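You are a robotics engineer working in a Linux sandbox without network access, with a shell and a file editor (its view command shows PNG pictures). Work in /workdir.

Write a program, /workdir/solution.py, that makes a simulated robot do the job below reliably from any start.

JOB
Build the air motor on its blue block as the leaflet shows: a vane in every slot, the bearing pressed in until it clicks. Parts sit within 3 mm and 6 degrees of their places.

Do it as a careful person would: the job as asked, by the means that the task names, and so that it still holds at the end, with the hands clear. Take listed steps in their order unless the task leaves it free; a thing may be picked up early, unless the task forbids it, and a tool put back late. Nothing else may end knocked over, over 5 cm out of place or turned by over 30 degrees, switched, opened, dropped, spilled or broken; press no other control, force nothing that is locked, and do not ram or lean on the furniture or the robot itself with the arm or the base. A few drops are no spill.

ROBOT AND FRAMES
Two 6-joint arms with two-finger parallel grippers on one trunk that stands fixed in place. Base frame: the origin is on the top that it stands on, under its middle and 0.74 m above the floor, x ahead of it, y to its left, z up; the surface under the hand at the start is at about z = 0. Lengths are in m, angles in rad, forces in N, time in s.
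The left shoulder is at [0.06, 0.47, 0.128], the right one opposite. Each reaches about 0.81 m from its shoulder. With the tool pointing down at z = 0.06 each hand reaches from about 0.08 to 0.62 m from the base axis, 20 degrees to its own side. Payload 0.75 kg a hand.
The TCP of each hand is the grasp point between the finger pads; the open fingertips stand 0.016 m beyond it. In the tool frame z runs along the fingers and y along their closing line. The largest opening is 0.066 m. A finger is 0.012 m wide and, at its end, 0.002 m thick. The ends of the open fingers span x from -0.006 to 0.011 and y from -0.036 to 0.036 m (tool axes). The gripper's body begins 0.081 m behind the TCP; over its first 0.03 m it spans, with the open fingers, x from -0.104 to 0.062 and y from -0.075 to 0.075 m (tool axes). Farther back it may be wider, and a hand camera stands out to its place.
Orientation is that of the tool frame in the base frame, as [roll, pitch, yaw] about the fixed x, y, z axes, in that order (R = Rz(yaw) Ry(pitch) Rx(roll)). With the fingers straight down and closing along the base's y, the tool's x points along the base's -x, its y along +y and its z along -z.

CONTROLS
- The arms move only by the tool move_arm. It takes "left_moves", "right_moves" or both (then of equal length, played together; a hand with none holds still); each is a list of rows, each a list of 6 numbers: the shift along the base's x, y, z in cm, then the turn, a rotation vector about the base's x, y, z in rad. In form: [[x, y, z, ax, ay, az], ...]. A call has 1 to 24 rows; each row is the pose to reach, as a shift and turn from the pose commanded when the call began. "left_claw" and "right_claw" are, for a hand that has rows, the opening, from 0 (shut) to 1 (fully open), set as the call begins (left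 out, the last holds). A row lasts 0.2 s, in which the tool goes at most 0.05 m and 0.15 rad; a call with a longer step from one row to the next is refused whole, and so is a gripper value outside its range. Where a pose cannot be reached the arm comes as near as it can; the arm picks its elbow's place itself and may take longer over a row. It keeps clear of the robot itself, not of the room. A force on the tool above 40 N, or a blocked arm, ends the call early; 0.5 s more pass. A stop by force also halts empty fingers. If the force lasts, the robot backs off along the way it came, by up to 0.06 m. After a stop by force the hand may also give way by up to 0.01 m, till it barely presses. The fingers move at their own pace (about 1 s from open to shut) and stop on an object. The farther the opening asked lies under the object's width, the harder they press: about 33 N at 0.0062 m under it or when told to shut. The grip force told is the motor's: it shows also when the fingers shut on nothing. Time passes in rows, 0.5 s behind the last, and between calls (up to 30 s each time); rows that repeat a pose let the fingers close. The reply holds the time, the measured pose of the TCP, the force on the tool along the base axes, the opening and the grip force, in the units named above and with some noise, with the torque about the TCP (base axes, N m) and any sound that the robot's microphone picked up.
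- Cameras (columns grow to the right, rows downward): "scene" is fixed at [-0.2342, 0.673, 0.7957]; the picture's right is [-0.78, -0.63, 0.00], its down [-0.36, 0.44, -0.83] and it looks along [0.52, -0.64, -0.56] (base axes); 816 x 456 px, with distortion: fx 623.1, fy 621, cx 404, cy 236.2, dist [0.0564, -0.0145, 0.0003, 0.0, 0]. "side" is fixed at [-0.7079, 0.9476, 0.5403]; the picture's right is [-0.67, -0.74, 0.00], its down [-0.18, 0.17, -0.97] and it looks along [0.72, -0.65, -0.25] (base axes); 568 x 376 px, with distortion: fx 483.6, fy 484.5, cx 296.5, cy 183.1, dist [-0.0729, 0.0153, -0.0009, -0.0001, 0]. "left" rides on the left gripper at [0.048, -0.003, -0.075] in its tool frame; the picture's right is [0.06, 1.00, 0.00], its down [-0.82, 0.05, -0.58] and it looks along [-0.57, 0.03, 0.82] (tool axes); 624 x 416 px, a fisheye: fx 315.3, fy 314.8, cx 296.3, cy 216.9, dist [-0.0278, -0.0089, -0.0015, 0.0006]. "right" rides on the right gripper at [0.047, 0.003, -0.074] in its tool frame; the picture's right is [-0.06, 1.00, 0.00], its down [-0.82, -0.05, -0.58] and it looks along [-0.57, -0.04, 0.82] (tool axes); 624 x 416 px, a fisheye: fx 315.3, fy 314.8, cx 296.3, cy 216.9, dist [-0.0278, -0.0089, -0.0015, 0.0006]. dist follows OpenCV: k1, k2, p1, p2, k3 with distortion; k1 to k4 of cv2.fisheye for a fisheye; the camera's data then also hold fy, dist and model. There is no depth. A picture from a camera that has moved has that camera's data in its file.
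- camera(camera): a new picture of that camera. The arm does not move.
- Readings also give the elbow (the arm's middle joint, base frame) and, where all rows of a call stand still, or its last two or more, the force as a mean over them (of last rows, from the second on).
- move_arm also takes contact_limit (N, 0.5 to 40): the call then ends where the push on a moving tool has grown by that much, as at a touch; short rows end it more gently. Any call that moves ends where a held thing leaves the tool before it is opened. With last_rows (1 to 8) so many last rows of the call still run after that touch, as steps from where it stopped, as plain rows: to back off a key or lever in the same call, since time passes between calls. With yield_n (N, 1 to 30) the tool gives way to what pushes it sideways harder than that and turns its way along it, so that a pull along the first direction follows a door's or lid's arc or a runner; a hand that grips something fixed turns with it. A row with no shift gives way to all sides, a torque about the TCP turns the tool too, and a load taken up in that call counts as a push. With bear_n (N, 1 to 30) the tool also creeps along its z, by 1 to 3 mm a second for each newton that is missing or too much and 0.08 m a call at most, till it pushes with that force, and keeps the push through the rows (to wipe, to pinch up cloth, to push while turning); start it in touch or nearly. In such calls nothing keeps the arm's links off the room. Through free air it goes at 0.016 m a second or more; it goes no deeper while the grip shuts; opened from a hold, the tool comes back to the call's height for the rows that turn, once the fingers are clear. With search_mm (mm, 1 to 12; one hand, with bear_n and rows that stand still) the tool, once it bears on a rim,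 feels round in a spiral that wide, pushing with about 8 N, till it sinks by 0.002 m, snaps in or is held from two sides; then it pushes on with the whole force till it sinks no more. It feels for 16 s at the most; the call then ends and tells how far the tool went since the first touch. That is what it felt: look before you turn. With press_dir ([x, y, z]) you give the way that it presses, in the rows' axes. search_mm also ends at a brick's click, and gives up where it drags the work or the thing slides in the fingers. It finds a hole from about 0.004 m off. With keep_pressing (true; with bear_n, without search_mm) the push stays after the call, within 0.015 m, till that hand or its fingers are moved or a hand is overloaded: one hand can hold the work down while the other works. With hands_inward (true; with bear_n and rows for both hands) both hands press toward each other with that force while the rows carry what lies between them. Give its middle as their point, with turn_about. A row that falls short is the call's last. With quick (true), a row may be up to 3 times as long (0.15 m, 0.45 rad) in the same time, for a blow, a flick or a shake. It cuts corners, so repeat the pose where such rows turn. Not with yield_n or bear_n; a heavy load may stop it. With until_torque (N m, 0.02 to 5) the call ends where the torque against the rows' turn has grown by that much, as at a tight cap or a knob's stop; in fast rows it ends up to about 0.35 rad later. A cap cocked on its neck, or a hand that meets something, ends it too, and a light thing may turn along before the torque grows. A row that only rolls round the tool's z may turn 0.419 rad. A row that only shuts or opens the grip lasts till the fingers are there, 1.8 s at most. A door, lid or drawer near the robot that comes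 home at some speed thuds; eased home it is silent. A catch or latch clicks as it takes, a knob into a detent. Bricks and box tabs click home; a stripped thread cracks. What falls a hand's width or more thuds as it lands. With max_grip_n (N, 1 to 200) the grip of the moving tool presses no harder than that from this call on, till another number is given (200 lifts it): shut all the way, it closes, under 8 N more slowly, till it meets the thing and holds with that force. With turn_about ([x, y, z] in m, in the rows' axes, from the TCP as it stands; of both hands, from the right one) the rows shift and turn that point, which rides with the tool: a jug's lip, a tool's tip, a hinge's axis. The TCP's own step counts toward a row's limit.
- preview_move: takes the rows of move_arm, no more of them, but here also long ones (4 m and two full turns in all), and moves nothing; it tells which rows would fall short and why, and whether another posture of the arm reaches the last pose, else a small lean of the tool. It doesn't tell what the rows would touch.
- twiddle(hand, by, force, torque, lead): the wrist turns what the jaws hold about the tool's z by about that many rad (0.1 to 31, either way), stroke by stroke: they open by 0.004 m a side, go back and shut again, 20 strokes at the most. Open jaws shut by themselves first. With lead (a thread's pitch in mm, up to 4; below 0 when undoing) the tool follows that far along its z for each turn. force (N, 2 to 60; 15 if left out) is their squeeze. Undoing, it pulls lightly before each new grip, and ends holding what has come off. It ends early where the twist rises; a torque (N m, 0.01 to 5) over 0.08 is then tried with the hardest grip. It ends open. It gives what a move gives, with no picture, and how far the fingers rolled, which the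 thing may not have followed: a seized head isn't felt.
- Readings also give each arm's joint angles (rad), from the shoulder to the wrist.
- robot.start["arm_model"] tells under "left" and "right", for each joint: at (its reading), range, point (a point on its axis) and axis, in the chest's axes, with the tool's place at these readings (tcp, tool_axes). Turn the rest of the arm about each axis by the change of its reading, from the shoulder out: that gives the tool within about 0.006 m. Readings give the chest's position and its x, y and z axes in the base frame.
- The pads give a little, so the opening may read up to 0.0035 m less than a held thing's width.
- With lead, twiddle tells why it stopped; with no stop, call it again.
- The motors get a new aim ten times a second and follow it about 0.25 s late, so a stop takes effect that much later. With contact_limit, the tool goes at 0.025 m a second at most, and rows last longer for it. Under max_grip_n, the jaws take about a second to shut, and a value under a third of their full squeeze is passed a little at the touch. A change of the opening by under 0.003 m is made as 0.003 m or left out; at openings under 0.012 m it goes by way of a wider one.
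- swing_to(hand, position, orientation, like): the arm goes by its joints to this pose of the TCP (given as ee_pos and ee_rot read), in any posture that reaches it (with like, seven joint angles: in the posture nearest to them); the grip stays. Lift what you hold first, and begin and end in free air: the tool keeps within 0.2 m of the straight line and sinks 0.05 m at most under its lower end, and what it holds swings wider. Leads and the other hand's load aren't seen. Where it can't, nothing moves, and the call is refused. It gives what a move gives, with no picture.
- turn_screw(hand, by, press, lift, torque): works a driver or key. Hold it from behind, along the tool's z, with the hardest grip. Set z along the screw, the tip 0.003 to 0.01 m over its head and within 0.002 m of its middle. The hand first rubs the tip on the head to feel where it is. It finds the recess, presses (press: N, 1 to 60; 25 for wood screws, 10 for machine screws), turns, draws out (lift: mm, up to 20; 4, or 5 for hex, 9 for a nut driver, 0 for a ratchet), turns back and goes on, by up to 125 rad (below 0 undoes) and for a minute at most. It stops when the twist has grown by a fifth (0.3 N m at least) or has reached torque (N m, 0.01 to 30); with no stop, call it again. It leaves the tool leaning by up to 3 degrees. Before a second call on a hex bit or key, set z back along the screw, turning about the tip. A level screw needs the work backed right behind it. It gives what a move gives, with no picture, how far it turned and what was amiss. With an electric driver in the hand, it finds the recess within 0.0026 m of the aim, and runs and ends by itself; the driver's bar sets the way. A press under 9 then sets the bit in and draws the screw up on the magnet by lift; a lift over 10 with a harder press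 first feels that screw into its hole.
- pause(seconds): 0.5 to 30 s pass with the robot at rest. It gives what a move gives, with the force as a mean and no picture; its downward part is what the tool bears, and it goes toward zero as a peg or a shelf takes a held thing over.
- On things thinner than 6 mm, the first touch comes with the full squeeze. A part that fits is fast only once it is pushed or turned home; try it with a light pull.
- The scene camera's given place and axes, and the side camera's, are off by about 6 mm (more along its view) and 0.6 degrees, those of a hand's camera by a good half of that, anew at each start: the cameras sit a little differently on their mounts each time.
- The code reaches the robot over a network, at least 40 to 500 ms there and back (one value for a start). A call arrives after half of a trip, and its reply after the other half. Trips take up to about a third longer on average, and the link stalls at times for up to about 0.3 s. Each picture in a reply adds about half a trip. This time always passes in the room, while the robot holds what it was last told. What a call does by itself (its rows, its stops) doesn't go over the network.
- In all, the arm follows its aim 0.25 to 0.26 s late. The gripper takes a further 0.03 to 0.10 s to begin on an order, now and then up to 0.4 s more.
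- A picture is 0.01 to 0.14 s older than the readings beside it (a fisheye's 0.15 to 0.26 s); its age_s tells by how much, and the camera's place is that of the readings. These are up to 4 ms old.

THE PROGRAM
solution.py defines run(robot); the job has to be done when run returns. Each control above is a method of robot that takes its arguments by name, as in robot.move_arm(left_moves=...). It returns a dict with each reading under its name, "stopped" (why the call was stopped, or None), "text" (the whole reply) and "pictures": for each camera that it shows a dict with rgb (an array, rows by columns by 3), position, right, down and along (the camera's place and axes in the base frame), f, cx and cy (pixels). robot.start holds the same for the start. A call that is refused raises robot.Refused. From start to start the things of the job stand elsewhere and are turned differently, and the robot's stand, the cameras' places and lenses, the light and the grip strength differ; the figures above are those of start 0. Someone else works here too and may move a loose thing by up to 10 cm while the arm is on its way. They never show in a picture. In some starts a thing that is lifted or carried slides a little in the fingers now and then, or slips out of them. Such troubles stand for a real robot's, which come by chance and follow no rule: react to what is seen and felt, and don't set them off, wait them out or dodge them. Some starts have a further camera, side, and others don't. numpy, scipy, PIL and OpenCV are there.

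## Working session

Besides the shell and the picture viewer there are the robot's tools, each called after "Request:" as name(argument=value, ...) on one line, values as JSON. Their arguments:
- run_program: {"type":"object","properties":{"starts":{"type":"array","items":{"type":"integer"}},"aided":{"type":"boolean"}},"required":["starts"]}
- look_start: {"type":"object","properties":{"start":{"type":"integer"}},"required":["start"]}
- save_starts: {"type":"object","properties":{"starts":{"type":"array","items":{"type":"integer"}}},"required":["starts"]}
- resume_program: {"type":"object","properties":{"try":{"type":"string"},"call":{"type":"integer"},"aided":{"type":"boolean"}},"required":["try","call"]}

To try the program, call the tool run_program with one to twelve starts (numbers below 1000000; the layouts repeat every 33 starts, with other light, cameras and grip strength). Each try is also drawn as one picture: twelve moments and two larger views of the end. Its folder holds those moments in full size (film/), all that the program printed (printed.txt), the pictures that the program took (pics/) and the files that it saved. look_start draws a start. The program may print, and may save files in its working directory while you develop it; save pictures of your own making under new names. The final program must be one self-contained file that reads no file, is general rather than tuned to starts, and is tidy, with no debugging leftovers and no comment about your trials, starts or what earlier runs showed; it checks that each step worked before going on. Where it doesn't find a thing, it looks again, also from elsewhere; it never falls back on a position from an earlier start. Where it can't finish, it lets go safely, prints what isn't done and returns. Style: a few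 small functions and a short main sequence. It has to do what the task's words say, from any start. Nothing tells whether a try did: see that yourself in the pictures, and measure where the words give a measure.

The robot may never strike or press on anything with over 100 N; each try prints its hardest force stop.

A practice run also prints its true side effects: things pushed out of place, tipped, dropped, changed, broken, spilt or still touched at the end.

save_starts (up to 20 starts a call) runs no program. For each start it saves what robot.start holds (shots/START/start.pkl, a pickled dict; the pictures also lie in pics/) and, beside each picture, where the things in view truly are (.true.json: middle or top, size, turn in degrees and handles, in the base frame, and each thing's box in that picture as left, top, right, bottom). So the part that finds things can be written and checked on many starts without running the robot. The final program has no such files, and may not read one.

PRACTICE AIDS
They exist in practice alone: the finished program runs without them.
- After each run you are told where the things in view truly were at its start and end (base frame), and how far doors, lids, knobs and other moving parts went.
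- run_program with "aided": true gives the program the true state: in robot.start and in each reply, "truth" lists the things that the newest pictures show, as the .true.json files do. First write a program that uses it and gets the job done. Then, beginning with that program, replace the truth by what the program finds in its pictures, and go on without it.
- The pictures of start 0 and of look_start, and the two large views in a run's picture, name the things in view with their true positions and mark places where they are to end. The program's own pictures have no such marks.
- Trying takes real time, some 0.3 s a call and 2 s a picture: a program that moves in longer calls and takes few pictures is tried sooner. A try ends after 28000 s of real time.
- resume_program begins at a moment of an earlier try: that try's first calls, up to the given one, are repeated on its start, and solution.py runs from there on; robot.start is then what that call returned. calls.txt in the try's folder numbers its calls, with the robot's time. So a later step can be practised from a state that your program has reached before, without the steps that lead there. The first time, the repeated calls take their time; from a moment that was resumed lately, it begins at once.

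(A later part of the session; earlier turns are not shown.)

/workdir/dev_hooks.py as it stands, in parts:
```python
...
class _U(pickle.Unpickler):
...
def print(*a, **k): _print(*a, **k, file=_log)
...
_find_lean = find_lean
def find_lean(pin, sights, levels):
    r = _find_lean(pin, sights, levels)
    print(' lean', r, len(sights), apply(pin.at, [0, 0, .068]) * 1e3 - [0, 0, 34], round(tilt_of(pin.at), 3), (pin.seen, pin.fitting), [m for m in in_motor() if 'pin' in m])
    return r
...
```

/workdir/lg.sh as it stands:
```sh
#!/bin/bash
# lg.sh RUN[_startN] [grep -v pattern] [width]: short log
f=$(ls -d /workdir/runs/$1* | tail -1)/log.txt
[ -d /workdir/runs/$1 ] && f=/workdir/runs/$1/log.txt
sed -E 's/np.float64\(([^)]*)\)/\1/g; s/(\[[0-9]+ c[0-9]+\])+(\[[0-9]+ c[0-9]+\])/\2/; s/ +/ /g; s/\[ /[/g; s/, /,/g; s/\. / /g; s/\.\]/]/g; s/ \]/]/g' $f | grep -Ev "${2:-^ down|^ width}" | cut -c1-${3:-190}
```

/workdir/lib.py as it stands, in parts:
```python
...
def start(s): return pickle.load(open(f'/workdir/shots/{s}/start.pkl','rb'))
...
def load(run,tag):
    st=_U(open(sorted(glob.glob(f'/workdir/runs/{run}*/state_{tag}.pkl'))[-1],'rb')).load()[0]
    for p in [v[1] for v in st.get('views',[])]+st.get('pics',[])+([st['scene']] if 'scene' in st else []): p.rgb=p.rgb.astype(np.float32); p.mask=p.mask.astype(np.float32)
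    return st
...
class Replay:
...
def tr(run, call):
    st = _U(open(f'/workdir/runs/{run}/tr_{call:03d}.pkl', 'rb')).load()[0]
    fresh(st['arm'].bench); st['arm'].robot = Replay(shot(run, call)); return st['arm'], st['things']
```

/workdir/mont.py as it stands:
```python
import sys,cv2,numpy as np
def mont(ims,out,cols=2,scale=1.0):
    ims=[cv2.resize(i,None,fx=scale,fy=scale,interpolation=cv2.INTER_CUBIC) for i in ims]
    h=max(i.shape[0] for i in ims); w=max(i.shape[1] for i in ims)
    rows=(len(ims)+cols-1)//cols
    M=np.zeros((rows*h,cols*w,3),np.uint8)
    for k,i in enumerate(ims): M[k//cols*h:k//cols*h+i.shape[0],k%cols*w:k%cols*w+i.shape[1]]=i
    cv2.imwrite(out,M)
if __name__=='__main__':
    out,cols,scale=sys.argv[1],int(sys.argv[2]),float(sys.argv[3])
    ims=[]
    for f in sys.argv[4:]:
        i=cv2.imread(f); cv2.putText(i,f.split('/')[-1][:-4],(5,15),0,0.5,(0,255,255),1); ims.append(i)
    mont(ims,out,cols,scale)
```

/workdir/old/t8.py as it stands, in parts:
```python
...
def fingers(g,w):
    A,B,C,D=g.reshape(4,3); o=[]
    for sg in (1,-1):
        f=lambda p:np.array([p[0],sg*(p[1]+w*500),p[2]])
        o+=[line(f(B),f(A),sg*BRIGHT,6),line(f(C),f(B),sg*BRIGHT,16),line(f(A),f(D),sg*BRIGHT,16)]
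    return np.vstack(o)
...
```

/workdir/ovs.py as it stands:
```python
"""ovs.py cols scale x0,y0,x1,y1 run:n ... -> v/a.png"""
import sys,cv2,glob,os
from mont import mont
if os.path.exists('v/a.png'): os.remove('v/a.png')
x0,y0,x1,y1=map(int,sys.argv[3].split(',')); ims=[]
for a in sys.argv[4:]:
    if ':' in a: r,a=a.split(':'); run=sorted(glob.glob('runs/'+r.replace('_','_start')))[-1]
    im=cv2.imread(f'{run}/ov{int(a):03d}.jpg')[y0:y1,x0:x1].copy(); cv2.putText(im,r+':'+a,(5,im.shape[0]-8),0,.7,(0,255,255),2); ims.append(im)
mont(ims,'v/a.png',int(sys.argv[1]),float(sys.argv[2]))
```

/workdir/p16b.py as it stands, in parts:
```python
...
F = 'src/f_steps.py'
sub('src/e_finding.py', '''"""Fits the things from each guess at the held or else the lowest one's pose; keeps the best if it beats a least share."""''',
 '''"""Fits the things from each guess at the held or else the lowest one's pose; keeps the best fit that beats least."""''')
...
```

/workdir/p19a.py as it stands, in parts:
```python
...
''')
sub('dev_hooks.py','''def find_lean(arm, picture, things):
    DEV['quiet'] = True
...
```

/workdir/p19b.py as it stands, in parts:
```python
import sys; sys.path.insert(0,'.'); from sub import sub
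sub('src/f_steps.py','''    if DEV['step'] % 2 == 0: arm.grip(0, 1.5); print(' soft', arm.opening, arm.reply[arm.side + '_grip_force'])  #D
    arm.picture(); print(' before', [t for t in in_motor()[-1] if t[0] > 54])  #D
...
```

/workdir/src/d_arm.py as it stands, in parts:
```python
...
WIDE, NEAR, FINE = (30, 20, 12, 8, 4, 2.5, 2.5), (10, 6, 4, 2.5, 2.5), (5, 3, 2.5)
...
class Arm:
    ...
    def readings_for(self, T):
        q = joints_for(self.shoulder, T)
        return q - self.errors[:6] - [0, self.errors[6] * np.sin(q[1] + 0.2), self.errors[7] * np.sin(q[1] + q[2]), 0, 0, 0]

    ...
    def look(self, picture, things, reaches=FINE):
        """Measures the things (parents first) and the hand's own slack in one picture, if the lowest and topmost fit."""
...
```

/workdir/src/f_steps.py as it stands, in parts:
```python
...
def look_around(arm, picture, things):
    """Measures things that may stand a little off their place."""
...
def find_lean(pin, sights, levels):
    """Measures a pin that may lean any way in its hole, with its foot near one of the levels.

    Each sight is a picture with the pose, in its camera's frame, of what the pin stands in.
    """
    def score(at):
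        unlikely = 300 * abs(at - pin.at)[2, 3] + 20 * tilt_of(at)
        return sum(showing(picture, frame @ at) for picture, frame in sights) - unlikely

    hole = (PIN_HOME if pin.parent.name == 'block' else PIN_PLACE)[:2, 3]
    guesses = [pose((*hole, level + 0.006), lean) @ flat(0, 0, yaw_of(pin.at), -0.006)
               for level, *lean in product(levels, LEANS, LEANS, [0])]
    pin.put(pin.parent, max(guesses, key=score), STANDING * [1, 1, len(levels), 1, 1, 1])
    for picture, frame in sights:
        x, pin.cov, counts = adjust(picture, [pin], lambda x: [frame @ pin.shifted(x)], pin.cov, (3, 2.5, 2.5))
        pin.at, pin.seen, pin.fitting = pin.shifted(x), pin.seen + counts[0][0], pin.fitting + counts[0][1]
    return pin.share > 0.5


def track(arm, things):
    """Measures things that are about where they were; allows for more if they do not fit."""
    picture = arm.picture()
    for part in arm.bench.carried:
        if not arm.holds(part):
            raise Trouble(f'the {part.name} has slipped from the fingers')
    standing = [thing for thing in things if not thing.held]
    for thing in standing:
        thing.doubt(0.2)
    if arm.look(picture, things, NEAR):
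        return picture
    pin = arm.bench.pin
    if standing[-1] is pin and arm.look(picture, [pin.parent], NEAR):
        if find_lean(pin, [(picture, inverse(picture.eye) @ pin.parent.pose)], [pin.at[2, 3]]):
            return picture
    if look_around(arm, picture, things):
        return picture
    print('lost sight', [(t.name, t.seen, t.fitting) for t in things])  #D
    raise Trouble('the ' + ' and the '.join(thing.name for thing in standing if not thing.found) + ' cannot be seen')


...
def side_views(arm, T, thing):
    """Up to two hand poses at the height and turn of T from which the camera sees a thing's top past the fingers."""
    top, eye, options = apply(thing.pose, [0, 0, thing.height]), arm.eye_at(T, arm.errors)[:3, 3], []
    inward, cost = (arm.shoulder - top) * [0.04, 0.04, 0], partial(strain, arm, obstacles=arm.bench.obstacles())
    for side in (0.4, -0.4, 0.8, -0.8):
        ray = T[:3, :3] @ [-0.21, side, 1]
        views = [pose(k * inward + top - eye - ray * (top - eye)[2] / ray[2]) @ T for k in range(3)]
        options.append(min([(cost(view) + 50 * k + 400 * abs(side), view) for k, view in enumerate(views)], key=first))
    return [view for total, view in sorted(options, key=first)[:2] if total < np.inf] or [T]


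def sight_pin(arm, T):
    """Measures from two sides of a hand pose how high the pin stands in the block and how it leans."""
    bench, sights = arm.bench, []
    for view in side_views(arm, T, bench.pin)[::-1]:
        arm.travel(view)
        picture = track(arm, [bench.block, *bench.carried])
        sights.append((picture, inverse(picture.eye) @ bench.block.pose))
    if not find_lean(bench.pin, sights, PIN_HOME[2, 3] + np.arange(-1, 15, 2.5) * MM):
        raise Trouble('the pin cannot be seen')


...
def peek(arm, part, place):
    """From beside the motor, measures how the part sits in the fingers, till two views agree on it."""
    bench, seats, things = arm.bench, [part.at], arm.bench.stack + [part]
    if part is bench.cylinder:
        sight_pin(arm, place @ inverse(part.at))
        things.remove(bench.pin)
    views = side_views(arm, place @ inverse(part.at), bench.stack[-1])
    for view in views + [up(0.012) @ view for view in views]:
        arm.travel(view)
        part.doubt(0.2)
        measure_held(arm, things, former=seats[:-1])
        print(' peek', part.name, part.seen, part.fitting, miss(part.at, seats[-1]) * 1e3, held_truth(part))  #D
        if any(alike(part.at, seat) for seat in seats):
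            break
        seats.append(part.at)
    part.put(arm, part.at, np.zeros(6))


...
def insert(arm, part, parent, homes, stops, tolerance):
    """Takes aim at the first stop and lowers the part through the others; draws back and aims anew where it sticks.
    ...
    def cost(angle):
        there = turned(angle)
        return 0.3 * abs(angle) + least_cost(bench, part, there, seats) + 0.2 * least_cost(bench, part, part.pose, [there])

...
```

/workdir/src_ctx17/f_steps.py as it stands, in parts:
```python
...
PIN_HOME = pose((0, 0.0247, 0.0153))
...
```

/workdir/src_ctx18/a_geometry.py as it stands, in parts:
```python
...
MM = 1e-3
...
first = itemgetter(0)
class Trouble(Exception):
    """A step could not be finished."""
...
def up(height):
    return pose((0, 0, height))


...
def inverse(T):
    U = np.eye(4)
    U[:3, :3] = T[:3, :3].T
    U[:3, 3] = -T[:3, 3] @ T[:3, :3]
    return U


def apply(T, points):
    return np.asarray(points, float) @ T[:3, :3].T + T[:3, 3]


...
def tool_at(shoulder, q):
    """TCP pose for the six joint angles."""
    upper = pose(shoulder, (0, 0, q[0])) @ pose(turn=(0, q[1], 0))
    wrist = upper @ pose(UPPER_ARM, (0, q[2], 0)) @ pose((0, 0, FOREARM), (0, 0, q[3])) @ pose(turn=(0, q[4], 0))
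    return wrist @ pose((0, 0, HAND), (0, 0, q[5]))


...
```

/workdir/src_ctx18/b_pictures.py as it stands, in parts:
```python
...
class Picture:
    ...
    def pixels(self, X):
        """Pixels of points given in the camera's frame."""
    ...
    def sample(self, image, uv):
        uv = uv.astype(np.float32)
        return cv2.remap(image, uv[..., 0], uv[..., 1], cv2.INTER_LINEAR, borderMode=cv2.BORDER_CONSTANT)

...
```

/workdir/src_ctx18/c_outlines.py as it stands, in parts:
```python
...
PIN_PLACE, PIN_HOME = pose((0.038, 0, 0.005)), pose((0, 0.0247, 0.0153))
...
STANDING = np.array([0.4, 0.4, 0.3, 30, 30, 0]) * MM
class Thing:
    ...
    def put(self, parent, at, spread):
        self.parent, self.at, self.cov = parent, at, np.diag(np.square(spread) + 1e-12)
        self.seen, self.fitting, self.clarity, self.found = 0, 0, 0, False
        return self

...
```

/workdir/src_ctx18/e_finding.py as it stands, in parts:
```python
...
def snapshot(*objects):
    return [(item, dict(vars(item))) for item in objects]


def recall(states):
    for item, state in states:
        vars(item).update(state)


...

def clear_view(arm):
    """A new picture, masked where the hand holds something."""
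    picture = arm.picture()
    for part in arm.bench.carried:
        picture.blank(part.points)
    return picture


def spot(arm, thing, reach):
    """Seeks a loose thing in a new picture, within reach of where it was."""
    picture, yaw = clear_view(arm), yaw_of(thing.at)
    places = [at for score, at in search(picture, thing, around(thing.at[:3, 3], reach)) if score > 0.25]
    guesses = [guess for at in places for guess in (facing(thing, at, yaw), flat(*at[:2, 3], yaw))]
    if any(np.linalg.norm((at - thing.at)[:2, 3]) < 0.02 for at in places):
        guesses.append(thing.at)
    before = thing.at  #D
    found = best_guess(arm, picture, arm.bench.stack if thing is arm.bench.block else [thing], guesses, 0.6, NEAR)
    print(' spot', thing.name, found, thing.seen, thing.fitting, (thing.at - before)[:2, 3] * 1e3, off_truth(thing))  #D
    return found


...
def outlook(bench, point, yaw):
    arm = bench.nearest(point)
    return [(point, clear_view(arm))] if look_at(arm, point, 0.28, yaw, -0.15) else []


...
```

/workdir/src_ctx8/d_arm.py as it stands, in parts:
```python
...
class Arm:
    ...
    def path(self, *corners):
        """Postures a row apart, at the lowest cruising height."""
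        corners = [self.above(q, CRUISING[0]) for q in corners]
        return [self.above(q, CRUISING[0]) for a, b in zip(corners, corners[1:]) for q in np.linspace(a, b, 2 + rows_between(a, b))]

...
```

View /workdir/v/a.png

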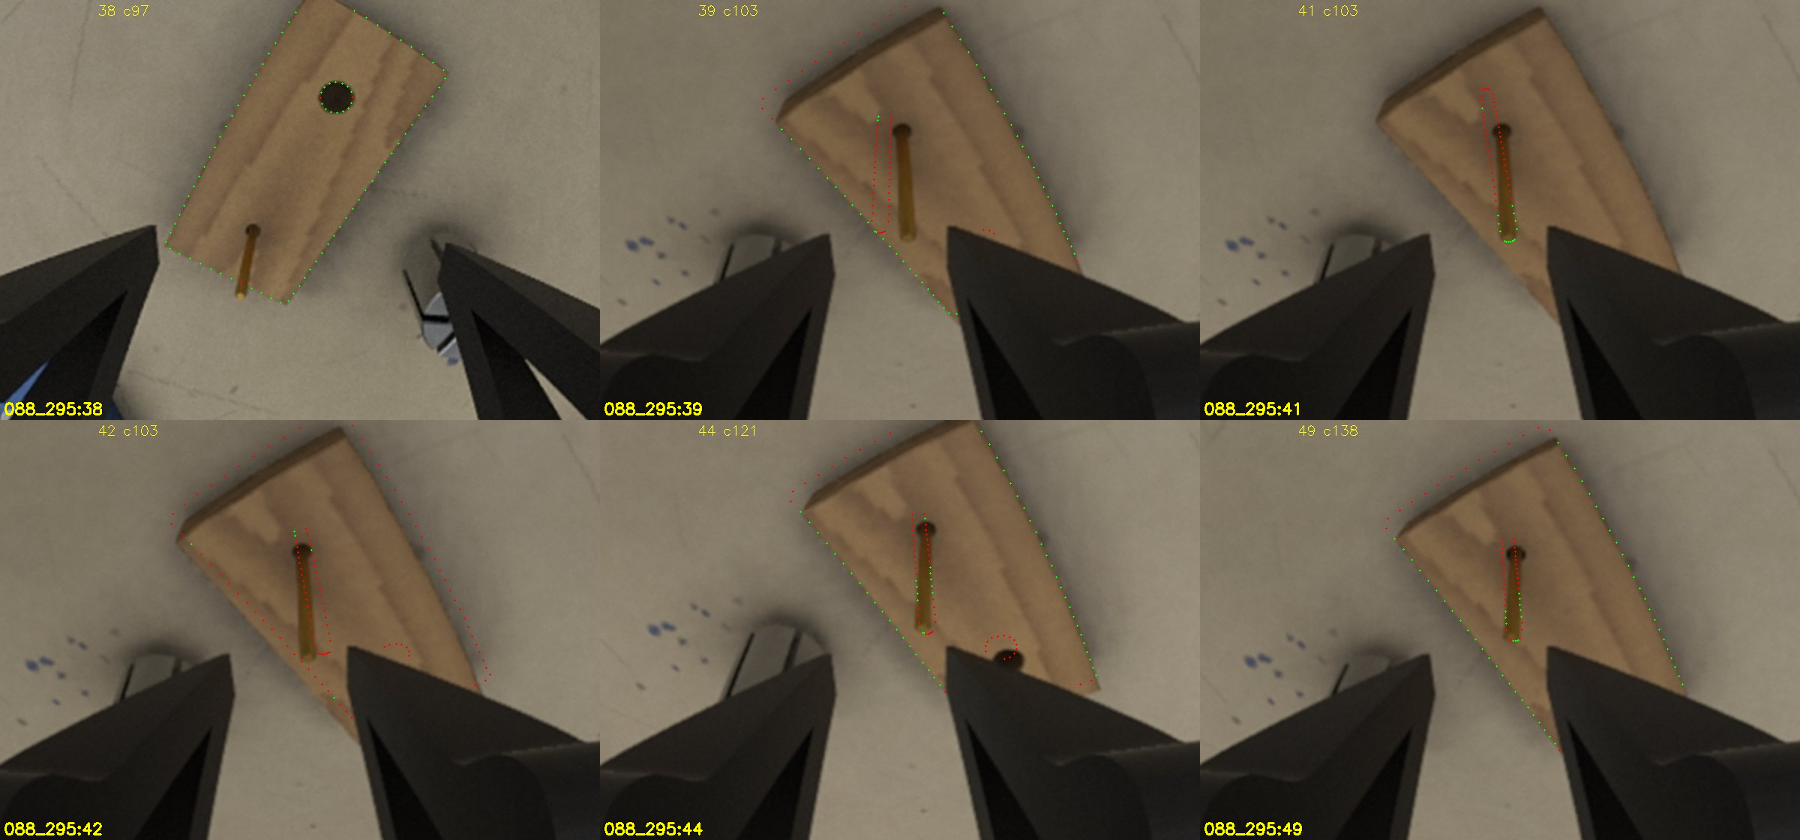

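```bash
cd /workdir; for s in 283 287; do ./lg.sh 088_start$s | grep -E ' lean (True|False)' | cut -c1-60; done; ./lg.sh 088_start275 'guesses' 200 | sed -n '/STEP set_cyl/,/STEP set_rotor/p' | cut -c1-170
```

```text
[61 c147] lean True 2 [0.48 24.77 51.63] 0.011 (124,100) ['p
[81 c209] lean False 2 [0.59 24.78 51.7] 0.005 (124,55) ['pi
[91 c237] lean True 2 [0.33 24.85 51.33] 0.008 (124,102) ['p
[59 c146] lean True 2 [-1.31 25.36 58.12] 0.023 (124,101) ['
[69 c165] lean True 2 [0.18 25.69 55.34] 0.017 (124,68) ['pi
STEP set_cylinder
[66 c157] spot cylinder True 146 121 [-0.48 -0.23] true-off [7 2] -1
 relay cylinder [2.02 2.19] 1.02 [array([0.14,-0.12]),array([0.13,0])]
plan cylinder right 1.72 lean 0.15 [0.65 0.26 1.89 0.1 1.18 0.48] [0.79 0.43 1.51 0.16 1.22 1.79]
MOVED motor cylinder [0.323,-0.24,0.023] 157.0 -> [0.271,-0.268,0.023] 156.0 0
[67 c160] wide [('cylinder',149,17)][68 c160] -> [0 0 0] [(149,19)]
lost sight [('cylinder',149,19)]
TROUBLE set_cylinder the cylinder cannot be seen
 truth [('block',[355,-111,17],0),('cylinder',[271,-268,23],0),('pin',[328,-109,56],5),('rotor',[348,34,42],0),('vane',[167,-264,28],0),('vane',[177,-298,28],0),('vane',[
 spot cylinder False 149 19 [0 0] true-off [59 30] 0
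 spot cylinder False 149 19 [0 0] true-off [59 30] 0
[69 c173] spot cylinder True 146 133 [-51.55 -27.86] true-off [8 2] -0
[70 c175] spot cylinder True 146 123 [0.17 -0.58] true-off [8 1] -0
 relay cylinder [2.02 2.19] 1.01 [array([0.14,-0.12]),array([0.13,0])]
plan cylinder right 1.71 lean 0.15 [0.67 0.1 2.13 0.1 1.1 0.51] [0.79 0.43 1.51 0.16 1.22 1.79]
[71 c178] settle cylinder [1.7 1.2 10.4 7 14.4] [(148,102)]
[72 c180] settle cylinder [-1 0.6 -0.3 4 -9.9] [(118,85)]
[73 c183] round [-0.24 0.58 -0.09 1.76 -2.23] [(140,100)]
 width 0.0573 26.9
 held 103 70 [-0.08 0.29 0.16 8.22 -64.47] true [-8 -2 0] tilt 0
[79 c190] lean True 2 [3.67 28.39 57.36] 0.081 (124,111) ['pin [2 27 56] -148/5']
[82 c192] peek cylinder 102 79 [-0.04 0.06 0.25 0.77 47.06] true [-7 -2 -1] tilt 5
 peek cylinder 134 109 [0.05 0 -0.17 2.5 6.44] true [-6 -2 -1] tilt 5
[85 c196] settle cylinder [-0.2 1.1 10.5 5.4 4.4] [(51,51),(134,109)]
[86 c198] settle cylinder [-0.7 -1.1 -0.9 7.1 -5.4] [(60,59),(134,95)]
[87 c200] settle cylinder [0.1 0.4 -1.2 3.5 0.4] [(53,52),(134,105)]
[88 c202] lower cylinder 58.3 [0.3 0.5 1.7 1.8 3.5] 3.7 [(53,53),(134,108)] true [-7 -2 -1] tilt 5
[89 c204] lower cylinder 54.8 [0.5 0.8 0.8 1.2 5.3] 3.8 [(47,47),(134,103)] true [-7 -3 -1] tilt 5
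[90 c206] lower cylinder 50.8 [-0.6 0.5 -2.5 2.6 0.8] 2.2 [(53,53),(134,108)] true [-7 -2 -1] tilt 5
[91 c208] lower cylinder 46.8 [-0.6 -0.7 0.8 3.3 -3.2] 3.1 [(55,54),(134,95)] true [-7 -3 -1] tilt 3
[92 c210] lower cylinder 41.8 [-0.1 -0.9 0.6 1.4 -2.9] 2.0 [(53,53),(132,70)] true [-6 -3 -1] tilt 1
[93 c212] lower cylinder 33.8 [-0.9 -0.3 1.2 2.5 -3.7] 3.2 [(52,52),(132,63)] true [-7 -3 -1] tilt 1
[94 c214] lower cylinder 22.0 [-1 0.1 -0.7 1.7 -2.8] 3.6 [(55,54),(132,62)] true [-6 -2 -2] tilt 1
[95 c216] lower cylinder 9.0 [-1.1 0.3 0.3 3 -2.4] 3.5 [(62,61),(132,55)] true [-7 -3 -2] tilt 1
 AGAIN
[99 c222] lean True 2 [0.11 21.43 57.77] 0.053 (124,104) ['pin [0 23 56] -149/2']
 peek cylinder 103 78 [-0.73 -0.36 -0.5 9.31 -76.91] true [-7 -2 -1] tilt 5
 peek cylinder 134 104 [-0.06 -0.01 -0.03 1.11 -4.97] true [-7 -3 -2] tilt 5
[104 c228] settle cylinder [-0.5 0.3 9.9 5.2 -0.1] [(59,58),(102,78)]
[105 c230] settle cylinder [0.3 0.2 0.2 2.5 0.9] [(56,56),(102,83)]
[106 c232] lower cylinder 58.3 [0.2 -0 -0.7 2 1.2] 0.4 [(53,53),(102,81)] true [-6 -3 -1] tilt 2
[107 c234] lower cylinder 54.8 [-0.2 0.3 0.3 1.5 0.9] 1.0 [(55,53),(102,80)] true [-7 -2 -0] tilt 2
[108 c236] lower cylinder 50.8 [-0.4 -0.1 -0.3 5.7 1] 1.2 [(56,55),(102,77)] true [-7 -2 -1] tilt 2
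[109 c238] lower cylinder 46.8 [-1 -0.9 -4.6 7.4 -7.1] -3.6 [(54,52),(102,77)] true [-7 -3 -1] tilt 1
[110 c240] lower cylinder 41.8 [-0.8 -1.2 -1.5 5.1 -7.7] -4.7 [(53,53),(102,75)] true [-8 -3 -1] tilt 1
[111 c242] lower cylinder 33.8 [-0.8 0.6 -0.5 2.5 5.4] -1.2 [(52,52),(102,79)] true [-7 -3 -1] tilt 1
[112 c244] lower cylinder 22.0 [0.3 0.3 5.5 13.1 6.6] 0.6 [(43,43),(102,78)] true [-7 -3 -1] tilt 1
[113 c246] lower cylinder 9.0 [0.5 0.6 2.5 10.9 6.5] 0.3 [(52,52),(102,72)] true [-7 -3 -1] tilt 1
[114 c248] lower cylinder 2.0 [0 0.3 -0.2 2.7 1.5] -0.7 [(63,63),(83,61)] true [-7 -2 -1] tilt 1
[115 c250] lower cylinder -3.0 [0.3 0.4 3 3.8 0.9] 12.4 [(63,63),(83,61)] true [-7 -3 -0] tilt 0
[117 c256] placed cylinder [0.45 0.18 -0.28 0.15 13.83] [(76,75),(19,13),(103,78)] ['cyl [0 1 53] 0/0','pin [0 25 56] -148/1',[]]
CHECKPOINT s5 call 256
STEP press_pin
[118 c259] spot block True 95 95 [-0.37 -0.05] true-off [6 2] 0
plan pin right 1.39 lean 0.15 [0.95 0.3 1.58 -0.1 1.2 0.73] [0.95 0.3 1.58 -0.1 1.2 0.73]
[119 c262] settle cylinder [0.7 0.3 15.9 11.5 4.9] [(76,73),(19,10),(74,51)]
[120 c264] settle cylinder [0.2 0.9 -0.1 1.7 -0.7] [(70,67),(10,7),(67,43)]
[121 c267] round [-1.56 0.46 0.14 5.58 4.16] [(69,66),(9,5),(64,45)]
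[122 c269] push 0 [0.53 1.7 9.9] [2.71 0.11 -1.17] [-6.8,-10.2,-2.3] [0 -1 2 -2 2 -0] ['pin [0 25 56] -148/1']
[123 c271] push 0.0 [0.23 1.57 7.08] [4.37 -1.01 -1.09] [6.8,10.3,11.0] [1 1 -3 -1 3 -0] ['pin [0 25 56] -148/1']
[124 c273] push 0.0 [0.28 1.6 6.98] [6.89 -2.77 -0.51] [8.1,8.9,13.4] [1 3 -3 -0 -2 1] ['pin [0 25 56] -148/1']
[125 c275] wide [('block',61,61),('cylinder',64,20)][126 c275] -> [-0.47 -0.58 0.02] [(60,60),(67,41)]
 push 2.5 [-1.41 0.18 6.5] [-0.29 4.45 -0.16] [6.4,10.0,13.2] [1 3 -4 1 -4 1] ['pin [-1 26 55] -147/3']
[127 c277] push 5.0 [-2.03 -0.36 5.15] [-0.38 3.42 1.51] [5.1,9.3,16.6] [2 0 -2 4 -2 0] ['pin [-1 26 54] -147/4']
[128 c279] push 5.0 [-1.82 -0.15 4.93] [-0.94 1.7 1.67] [2.0,5.7,14.1] [3 -3 3 5 -4 1] ['pin [-1 26 54] -147/4']
[129 c281] push 7.5 [-0.85 -0.19 4.37] [-0.44 -5.35 -1.29] [1.8,3.7,16.8] [4 -5 4 6 -3 0] ['pin [-1 26 53] -147/3']
[130 c283] wide [('block',63,63),('cylinder',69,18)][131 c283] -> [0.11 0.76 -0.03] [(62,62),(64,37)]
 push 10.0 [0.71 1.04 3.73] [10.71 -1.82 3.08] [-2.5,0.9,13.5] [6 -7 7 3 -4 3] ['pin [0 25 53] -147/1']
[132 c285] push 12.5 [0.51 0.43 3.06] [-2.13 2.91 -8.4] [-6.2,-5.4,12.7] [5 -7 6 7 -8 0] ['pin [-1 25 52] -146/2']
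[133 c287] push 15.0 [0.04 -0.34 2.62] [-3.37 0.46 -4.65] [9.3,16.2,16.1] [4 -7 4 8 -6 3] ['pin [-1 25 52] -146/3']
[134 c289] push 17.5 [-0.1 -0.22 2.64] [1.89 -3.14 2.81] [7.2,12.2,16.6] [3 -8 4 8 -4 4] ['pin [-1 25 52] -146/3']
[135 c291] push 20.0 [-0.43 -0 2.42] [5.75 -1.06 4.47] [5.5,12.1,32.5] [4 -11 6 7 -6 3] ['pin [-1 25 51] -146/3']
[136 c293] push 22.5 [-0.46 0.17 1.83] [2.65 1.91 -6.8] [-4.3,-3.4,22.1] [4 -14 9 8 -9 1] ['pin [-1 25 51] -147/3']
[137 c295] push 25.0 [-0.41 0.47 0.56] [3.36 3.15 4.01] [0.4,3.6,28.4] [4 -15 9 10 -8 4] ['pin [-1 25 49] -146/2']
[138 c297] push 25.0 [-0.18 0.52 -0.68] [3.72 3.56 -7.61] [-7.0,-5.4,25.0] [3 -15 9 13 -9 0] ['pin [-1 25 48] -147/2']
STOPPED stopped in row 1 (right hand): the force on the tool passed its limit at 40 N (the readings are from after the stop); the commanded pose is now the measured one
[139 c299] push 25.0 [-0.83 2.05 -0.54] [8.51 0.91 -0.19] [-1.0,-0.5,-1.6] [2 -14 7 16 -8 4] ['pin [0 25 48] -147/1']
[140 c301] eased [-1.64 1.3 -0.56] [8.29 9.62 -9.95] [4.6,6.5,-1.4] ['pin [0 26 48] -147/2']
[141 c303] eased [-1.67 1.18 -0.61] [6.46 6.41 -9.45] [4.8,8.8,-0.5] ['pin [0 25 48] -147/2']
[142 c305] eased [-1.41 0.84 -0.56] [3.07 4.29 1.49] [4.6,9.3,1.5] ['pin [0 25 48] -147/2']
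[143 c307] eased [-0.9 0.48 -0.58] [-0.69 -3.17 2.87] [4.3,6.5,-0.4] ['pin [0 25 48] -147/1']
[144 c309] eased [-0.16 -0.95 -0.7] [2.76 1.03 -0.16] [4.2,6.8,2.1] ['pin [0 25 48] -147/1']
 pressed pin -0.0005403619899993356 ['cyl [0 0 53] 0/0','pin [0 25 48] -147/1',[]]
CHECKPOINT s6 call 311
STEP set_rotor
```

```bash
cd /workdir; python ovs.py 4 0.55 200,0,1050,560 088_283:78 79 80 81 088_287:66 67 68 69
```

```text
(no output)
```

View /workdir/v/a.png

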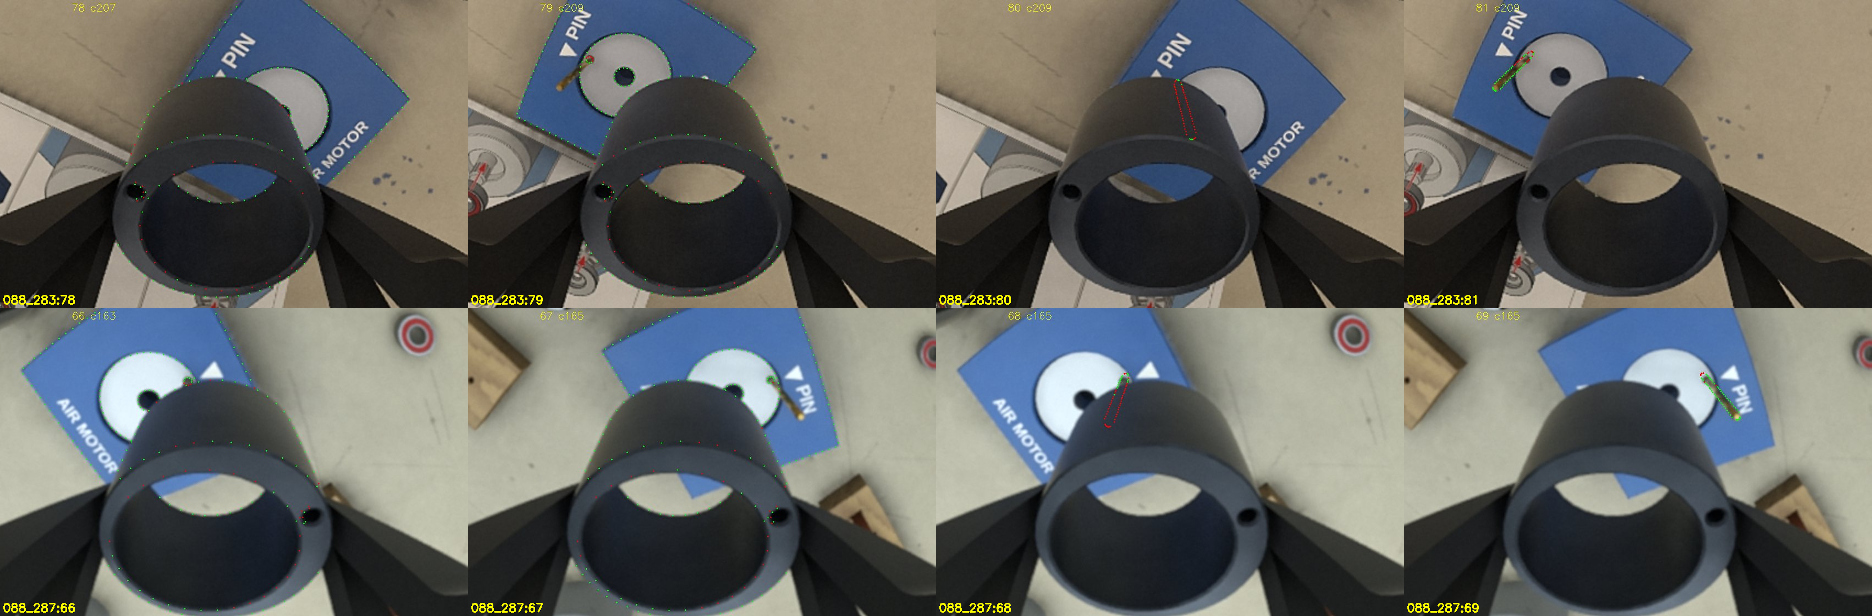

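```bash
cd /workdir; cat > p19c.py <<'E'
import sys; sys.path.insert(0,'.'); from sub import sub
F='src/f_steps.py'
sub(F,'''cost(view) + 50 * k + 400 * abs(side)''','''cost(view) + 100 * (k + abs(side))''')
sub(F,'''    pin.put(pin.parent, max(guesses, key=score), STANDING * [1, 1, len(levels), 1, 1, 1])
''','''    before = snapshot(pin)
    pin.put(pin.parent, max(guesses, key=score), STANDING * [1, 1, len(levels), 1, 1, 1])
''')
sub(F,'''    return pin.share > 0.5
''','''    if pin.share < 0.42:
        recall(before)
        raise Trouble('the pin cannot be seen')
''')
sub(F,'''    if arm.look(picture, things, NEAR):
        return picture
    pin = arm.bench.pin
    if standing[-1] is pin and arm.look(picture, [pin.parent], NEAR):
        if find_lean(pin, [(picture, inverse(picture.eye) @ pin.parent.pose)], [pin.at[2, 3]]):
            return picture
    if look_around(arm, picture, things):
        return picture
''','''    if arm.look(picture, things, NEAR) or look_around(arm, picture, things):
        return picture
    pin = arm.bench.pin
    if standing[-1] is pin and look_around(arm, picture, [pin.parent]):
        find_lean(pin, [(picture, inverse(picture.eye) @ pin.parent.pose)], [pin.at[2, 3]])
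        return picture
''')
sub(F,'''        picture = track(arm, [bench.block, *bench.carried])
        sights.append((picture, inverse(picture.eye) @ bench.block.pose))
    if not find_lean(bench.pin, sights, PIN_HOME[2, 3] + np.arange(-1, 15, 2.5) * MM):
        raise Trouble('the pin cannot be seen')
''','''        picture = without_carried(bench, track(arm, [bench.block, *bench.carried]))
        sights.append((picture, inverse(picture.eye) @ bench.block.pose))
    find_lean(bench.pin, sights, PIN_HOME[2, 3] + np.arange(-1, 15, 2.5) * MM)
''')
E='src/e_finding.py'
sub(E,'''def clear_view(arm):
    """A new picture, masked where the hand holds something."""
    picture = arm.picture()
    for part in arm.bench.carried:
''','''def without_carried(bench, picture):
    """The picture, masked where a hand holds something."""
    for part in bench.carried:
''')
sub(E,'''picture, yaw = clear_view(arm), yaw_of''','''picture, yaw = without_carried(arm.bench, arm.picture()), yaw_of''')
sub(E,'''[(point, clear_view(arm))]''','''[(point, without_carried(bench, arm.picture()))]''')
sub('dev_hooks.py','''    r = _find_lean(pin, sights, levels)
''','''    r = _find_lean(pin, sights, levels) or True
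''')
E
python p19c.py; grep -n clear_view src/*.py dev_hooks.py; cat > t104.py <<'E'
from lib import *
from lib import _U
import os
n={}
for d in sorted(glob.glob('runs/08[0-8]*')):
    if not os.path.exists(d+'/log.txt'): continue
    for f in sorted(glob.glob(d+'/tr_*.pkl')):
        st=_U(open(f,'rb')).load()[0]; names=[t.name for t in st['things']]
        if names in (['block','pin','cylinder'],['block','cylinder'],['block','pin']) and not st['arm'].bench.pin.held:
            arm=st['arm']; k=2+('cylinder' in names)
            if (d,k) in n: continue
            T=arm.pose if k==3 else up(.03)@arm.pose
            V=side_views(arm,T,arm.bench.pin); top=apply(arm.bench.pin.pose,[0,0,.068]); r=[]
            for v in V:
                R=tool_at(arm.shoulder,arm.readings_for(v)); arm.slack=np.zeros(6)
                arm.reply=dict(arm.reply); arm.reply[arm.side+'_ee_pos']=R[:3,3]; arm.reply[arm.side+'_ee_rot']=Rotation.from_matrix(R[:3,:3]).as_euler('xyz'); arm.robot=Replay(start(0)['pictures'][arm.side])
                p=without_carried(arm.bench,arm.picture())
                if p.sample(p.mask,p.pixels(apply(inverse(p.eye),[[top]]))).min()>.5: x=p.eye[:3,3]-top; r.append(x/np.linalg.norm(x))
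            n[d,k]=round(np.degrees(np.arccos(min(r[0]@r[-1],1)))) if r else -1
            if k==3: break
for k in (2,3): print(k,sorted(v for (d,kk),v in n.items() if kk==k),[d[-3:] for (d,kk),v in n.items() if kk==k and v<=0])
E
python t104.py
cat > t105.py <<'E'
from lib import *
import time
for run,c in (('088_start295',103),('088_start295',121),('088_start295',138),('087_start295',103)):
    arm,things=tr(run,c); things[1].put(things[0],PIN_PLACE,STANDING*1.5); t=time.time()
    track(arm,things); print([(t.seen,t.fitting) for t in things],apply(things[1].at,[0,0,.068])*1e3,time.time()-t)
E
python t105.py
```

```text
2 [17, 17, 17, 17, 17, 17, 17, 17, 17, 17, 17, 17, 17, 17, 17, 17, 17, 43, 43, 43, 43, 43, 43, 43, 43, 43, 43, 43, 43, 43, 43, 43, 43, 43, 43, 43, 43, 43, 43, 43, 43, 43, 43, 43, 43, 43, 43, 43, 43, 43, 43, 43, 43, 43, 43, 43, 43, 43] []
3 [17, 17, 17, 17, 17, 17, 17, 17, 17, 17, 17, 17, 17, 17, 17, 17, 17, 43, 43, 43, 43, 43, 43, 43, 43, 43, 43, 43, 43, 43, 43, 43, 43, 43, 43, 43, 43, 43, 43, 43, 43, 43, 43, 43, 43, 43, 43, 43, 43, 43, 43, 43, 43, 43, 43, 43, 43, 43, 43, 43, 43, 43, 43, 43, 43, 43, 43, 43] []
[(64, 61), (45, 41)] [33.79  0.55 72.98] 1.4967689514160156
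[(66, 65), (45, 41)] [37.77  0.46 72.98] 1.5664889812469482
[(60, 58), (45, 41)] [35.32  0.35 72.98] 1.626749038696289
[(65, 61), (45, 40)] [33.56  0.42 72.96] 1.5464723110198975
```

```bash
cd /workdir; cat > p19d.py <<'E'
import sys; sys.path.insert(0,'.'); from sub import sub
F='src/f_steps.py'
sub(F,'''"""Up to two hand poses at the height and turn of T from which the camera sees a thing's top past the fingers."""''',
'''"""Hand poses at the height and turn of T from which the camera sees a thing's top past the fingers, the best first."""''')
sub(F,'''sorted(options, key=first)[:2] if total''','''sorted(options, key=first) if total''')
sub(F,'''"""Measures from two sides of a hand pose how high''','''"""Measures from up to three places beside a hand pose how high''')
sub(F,'''side_views(arm, T, bench.pin)[::-1]''','''reversed(side_views(arm, T, bench.pin)[:3])''')
sub(F,'''bench.stack[-1])
    for view in views''','''bench.stack[-1])[:2]
    for view in views''')
E
python p19d.py
```

```text
(no output)
```

```bash
cd /workdir; for s in 287 283 298 291; do echo == $s; ./lg.sh 088_start$s 'xxx' 400 | grep -E 'STEP (set_vane|check|set_pl)| ends|turned|rotor yaw|sunk|slot costs' | sed -E "s/\['cyl.*'rot [^']*',//; s/^\[[0-9]+ c[0-9]+\]//; s/ turned (\S+).*/ turned \1/; s/ sunk \[[^]]*\]/ sunk/; s/ \[[-0-9.,]*\]$//" | grep -v STEP | cut -c1-150 | sed -E 's/\(52,([0-9.]+),0\)/\1/g' | tr '\n' ';'; echo; done
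```

```text
== 287
 slot costs [4.22 3.94 5.22 4.97 3.23 3.51 1.91 2.21 2.87 3.15 5.5 5.25]; sunk 0.0 -92 3; ends [-5.5 -5.5 -5.5 14.5 -5.5 -5.5] 42.0 [14.3]; slot costs [4.24 4 5.23 5.01 3.49 3.73 1.92 2.18 2.92 3.16 5.78 5.56]; sunk 0.0 -32 -2; ends [-5.5 -5.5 -5.5 12.9 13.7 -5.5] 33.0 [14.3,15.8]; slot costs [4.2 3.99 5.15 4.96 3.48 3.7 1.91 2.15 2.92 3.14 5.8 5.61]; sunk 0.0 -151 2; ends [-5.5 -5.5 16.1 12.9 14.5 -5.5] 38.0 [14.3,15.0,15.8]; slot costs [4.15 3.94 5.1 4.91 3.59 3.8 1.91 2.13 2.83 3.04 5.8 5.61]; sunk 3.1 89 0; ends [-5.5 -5.5 14.9 14.1 14.9 -5.5] 41.0 [14.3,15.0,15.8,17.0]; ends [16.1 -5.5 14.9 13.7 14.1 -5.5] 32.0 [14.3,15.0,15.8,17.0]; slot costs [4.22 4 5.2 4.99 3.5 3.71 1.91 2.13 2.92 3.14 5.81 5.6]; sunk -3.1 151 1; ends [16.9 -5.5 15.3 14.1 9.7 -5.5] 35.0 [14.3,15.0,15.8,17.0,18.6]; ends [16.9 -5.5 14.9 13.7 13.7 -5.5] 29.0 [14.3,15.0,15.8,17.0,18.6]; ends [17.3 18.5 16.5 13.7 14.5 -5.5] 34.0 [14.3,15.0,15.8,17.0,18.6]; slot costs [4.16 3.93 5.26 5.03 3.36 3.59 1.89 2.11 2.96 3.19 5.66 5.42]; sunk 3.1 26 -1; ends [17.3 18.5 -5.5 13.7 15.3 -5.5] 34.0 [14.3,15.0,15.8,16.0,17.0,(52,19.4,1)]; ends [16.1 -5.5 14.9 13.7 14.1 14.5] 38.0 [14.3,15.0,15.8,16.0,17.0,(52,19.4,1)]; ends [16.5 18.1 15.3 13.7 14.9 14.1] 25.0 [14.3,15.0,15.8,16.0,17.0,(52,19.4,1)]; ends [16.5 18.1 16.1 14.5 14.1 -5.5] 27.0 [14.3,15.0,15.8,16.0,17.0,(52,19.4,1)]; ends [15.7 18.1 -5.5 13.3 12.1 13.7] 22.0 [14.3,15.0,15.8,16.0,17.0,(52,19.4,1)]; turned -1.05; rotor yaw -0.2 [14.0,15.8,15.8,16.0,16.6,17.0]]; turned -1.04; rotor yaw 2.7 [15.0,15.8,16.1,16.2,16.6,17.3]]; turned -1.09; rotor yaw 3.0 [15.2,16.1,16.2,16.4,17.3,17.8]];
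== 283
 slot costs [2.21 2.74 1.83 2.36 1.91 2.44 3.03 3.56 4.11 3.34 4.12 3.41]; sunk 0.0 -149 1; ends [-5.5 14.5 -5.5 -5.5 -5.5 -5.5] 31.0 [13.9]; slot costs [3.09 4.63 2.75 4.25 2.84 4.33 4.09 4.05 5.84 4.15 5.88 4.24]; sunk 0.0 -90 2; ends [-5.5 13.3 15.7 -5.5 -5.5 -5.5] 34.0 [13.9,17.0]; slot costs [5.8 8.02 5.64 inf 5.64 inf 4.43 4.07 inf 6.76 inf 6.76]; sunk -3.1 -31 3; ends [-5.5 -5.5 15.3 12.9 -5.5 -5.5] 35.0 [13.9,15.3,17.0]; slot costs [7.97 8.31 inf inf inf inf 4.4 4.11 inf inf inf inf]; sunk 0.0 152 0; ends [-5.5 -5.5 -5.5 -5.5 -5.5 -5.5] 0.0 [13.0,13.9,15.3,17.0]; ends [14.5 13.7 16.1 12.9 -5.5 -5.5] 26.0 [13.0,13.9,15.3,17.0]; slot costs [8 8.35 inf inf inf inf 4.48 4.15 inf inf inf inf]; turned -1.05; rotor yaw 2.4 [14.0,14.3,16.0,17.2]]; sunk 3.1 -29 -2; ends [14.1 -5.5 16.9 14.5 13.7 -5.5] 34.0 [13.4,14.0,16.0,16.1,17.2]; slot costs [inf inf 8.06 8.49 inf inf inf inf 4.62 4.21 inf inf]; turned -1.09; rotor yaw 0.2 [14.8,15.3,16.0,16.0,17.0]]; sunk 3.1 -31 -1; ends [-5.5 -5.5 -5.5 -5.5 14.9 12.9] 37.0 [15.3,15.3,15.7,16.0,16.0,17.0]; ends [14.5 15.7 18.1 15.3 14.9 14.9] 37.0 [15.3,15.3,15.7,16.0,16.0,17.0]; ends [12.9 16.1 -5.5 15.3 15.3 14.1] 34.0 [15.3,15.3,15.7,16.0,16.0,17.0]; ends [14.1 15.7 16.9 15.3 15.7 -5.5] 30.0 [15.3,15.3,15.7,16.0,16.0,17.0];
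== 298
 slot costs [1.59 inf 1.68 3.62 2.72 3.34 inf 3.24 3.79 3.28 1.84 3.47]; sunk 0.0 -148 0; ends [18.1 -5.5 -5.5 -5.5 -5.5 -5.5] 43.0 [19.3]; slot costs [1.58 2.52 1.67 2.61 2.66 3.31 4.06 3.15 3.71 3.2 1.83 2.76]; sunk 0.0 -91 1; ends [18.5 13.7 -5.5 -5.5 -5.5 -5.5] 47.0 [13.6,19.3]; slot costs [1.57 2.19 1.66 2.28 2.66 3.29 3.76 3.14 3.72 3.17 1.81 2.44]; sunk 0.0 151 -1; ends [18.5 13.3 -5.5 -5.5 -5.5 15.7] 38.0 [13.6,15.1,19.3]; slot costs [1.56 2.03 1.65 2.12 2.62 3.1 3.6 3.12 3.72 3.24 1.81 2.28]; sunk 0.0 -30 2; ends [18.9 13.3 12.9 -5.5 -5.5 -5.5] 42.0 [13.2,13.6,15.1,19.3]; slot costs [1.54 1.94 1.64 2.03 2.67 3.06 3.54 3.16 3.58 3.19 1.79 2.18]; sunk -3.1 30 3; ends [18.9 13.7 13.3 -5.5 -5.5 14.9] 44.0 [13.2,13.6,13.9,15.1,19.3]; ends [19.3 13.7 13.3 13.3 -5.5 14.5] 37.0 [13.2,13.6,13.9,15.1,19.3]; slot costs [1.51 1.85 1.61 1.95 2.64 2.98 3.46 3.12 3.51 3.17 1.76 2.1]; sunk 3.1 91 -2; ends [18.9 13.3 13.3 14.1 13.7 14.9] 40.0 [13.2,13.6,13.9,14.2,15.1,19.3]; ends [18.9 13.7 13.3 14.1 13.3 14.1] 32.0 [13.2,13.6,13.9,14.2,15.1,19.3]; ends [18.5 13.7 -5.5 14.1 13.3 15.3] 33.0 [13.2,13.6,13.9,14.2,15.1,19.3]; ends [19.3 13.3 13.3 13.3 12.9 -5.5] 35.0 [13.2,13.6,13.9,14.2,15.1,19.3]; turned 1.03; rotor yaw -3.3 [14.1,14.9,15.0,15.7,15.8,18.0]]; turned 1.1; rotor yaw 0.5 [14.9,15.0,15.2,15.3,15.6,17.1]];
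== 291
 slot costs [4.54 4.82 6.29 6.56 5.5 5.22 2.71 2.38 4.14 3.85 7.71 7.97]; sunk -3.1 -91 3; ends [-5.5 -5.5 -5.5 13.7 -5.5 -5.5] 33.0 [13.9]; slot costs [4.66 5.02 6.52 6.84 6.34 6.1 2.87 2.49 4.36 4 9.46 9.54]; sunk 3.1 -30 -2; ends [-5.5 -5.5 -5.5 -5.5 13.3 -5.5] 26.0 [14.4,15.2]; slot costs [4.9 5.39 7.55 7.32 6.9 7.19 3.13 2.58 4.75 4.39 inf 10.49]; sunk 0.0 89 0; ends [-5.5 -5.5 -5.5 -5.5 14.9 -5.5] 27.0 [14.4,15.7,15.8]; ends [16.1 -5.5 -5.5 13.7 13.7 -5.5] 27.0 [14.4,15.7,15.8]; slot costs [5.89 7.39 8.62 inf inf inf 3.74 2.66 5.92 4.4 inf inf]; turned -1.02; rotor yaw 3.2 [14.0,15.0,16.6]]; sunk 3.1 -26 -1; ends [13.7 -5.5 -5.5 13.3 15.3 12.9] 29.0 [14.0,14.8,15.0,16.6]; slot costs [inf inf 5.55 inf 9.47 inf inf 6.26 inf 2.59 inf 5.16]; sunk 0.0 95 1; ends [14.9 -5.5 -5.5 13.7 8.9 13.7] 32.0 [14.0,14.8,15.0,16.1,17.0]; ends [-5.5 16.5 -5.5 12.9 14.9 13.3] 28.0 [14.0,14.8,15.0,16.1,17.0]; slot costs [inf inf 5.5 inf inf inf inf 7.29 inf 2.63 inf 5.22]; turned -1.12; rotor yaw -0.1 [14.8,15.0,15.3,15.7,17.0]]; sunk 0.0 89 2; ends [14.1 14.5 -5.5 15.3 10.5 -5.5] 32.0 [14.8,15.0,15.0,15.3,15.7,17.0]; ends [13.7 13.7 15.7 -5.5 17.3 14.9] 26.0 [14.8,15.0,15.0,15.3,15.7,17.0]; ends [14.9 14.5 15.3 15.3 16.9 14.9] 30.0 [14.8,15.0,15.0,15.3,15.7,17.0]; ends [15.3 14.5 15.7 15.3 17.3 15.3] 35.0 [14.8,15.0,15.0,15.3,15.7,17.0]; ends [14.5 13.7 14.9 15.7 16.9 -5.5] 28.0 [14.8,15.0,15.0,15.3,15.7,17.0];
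```

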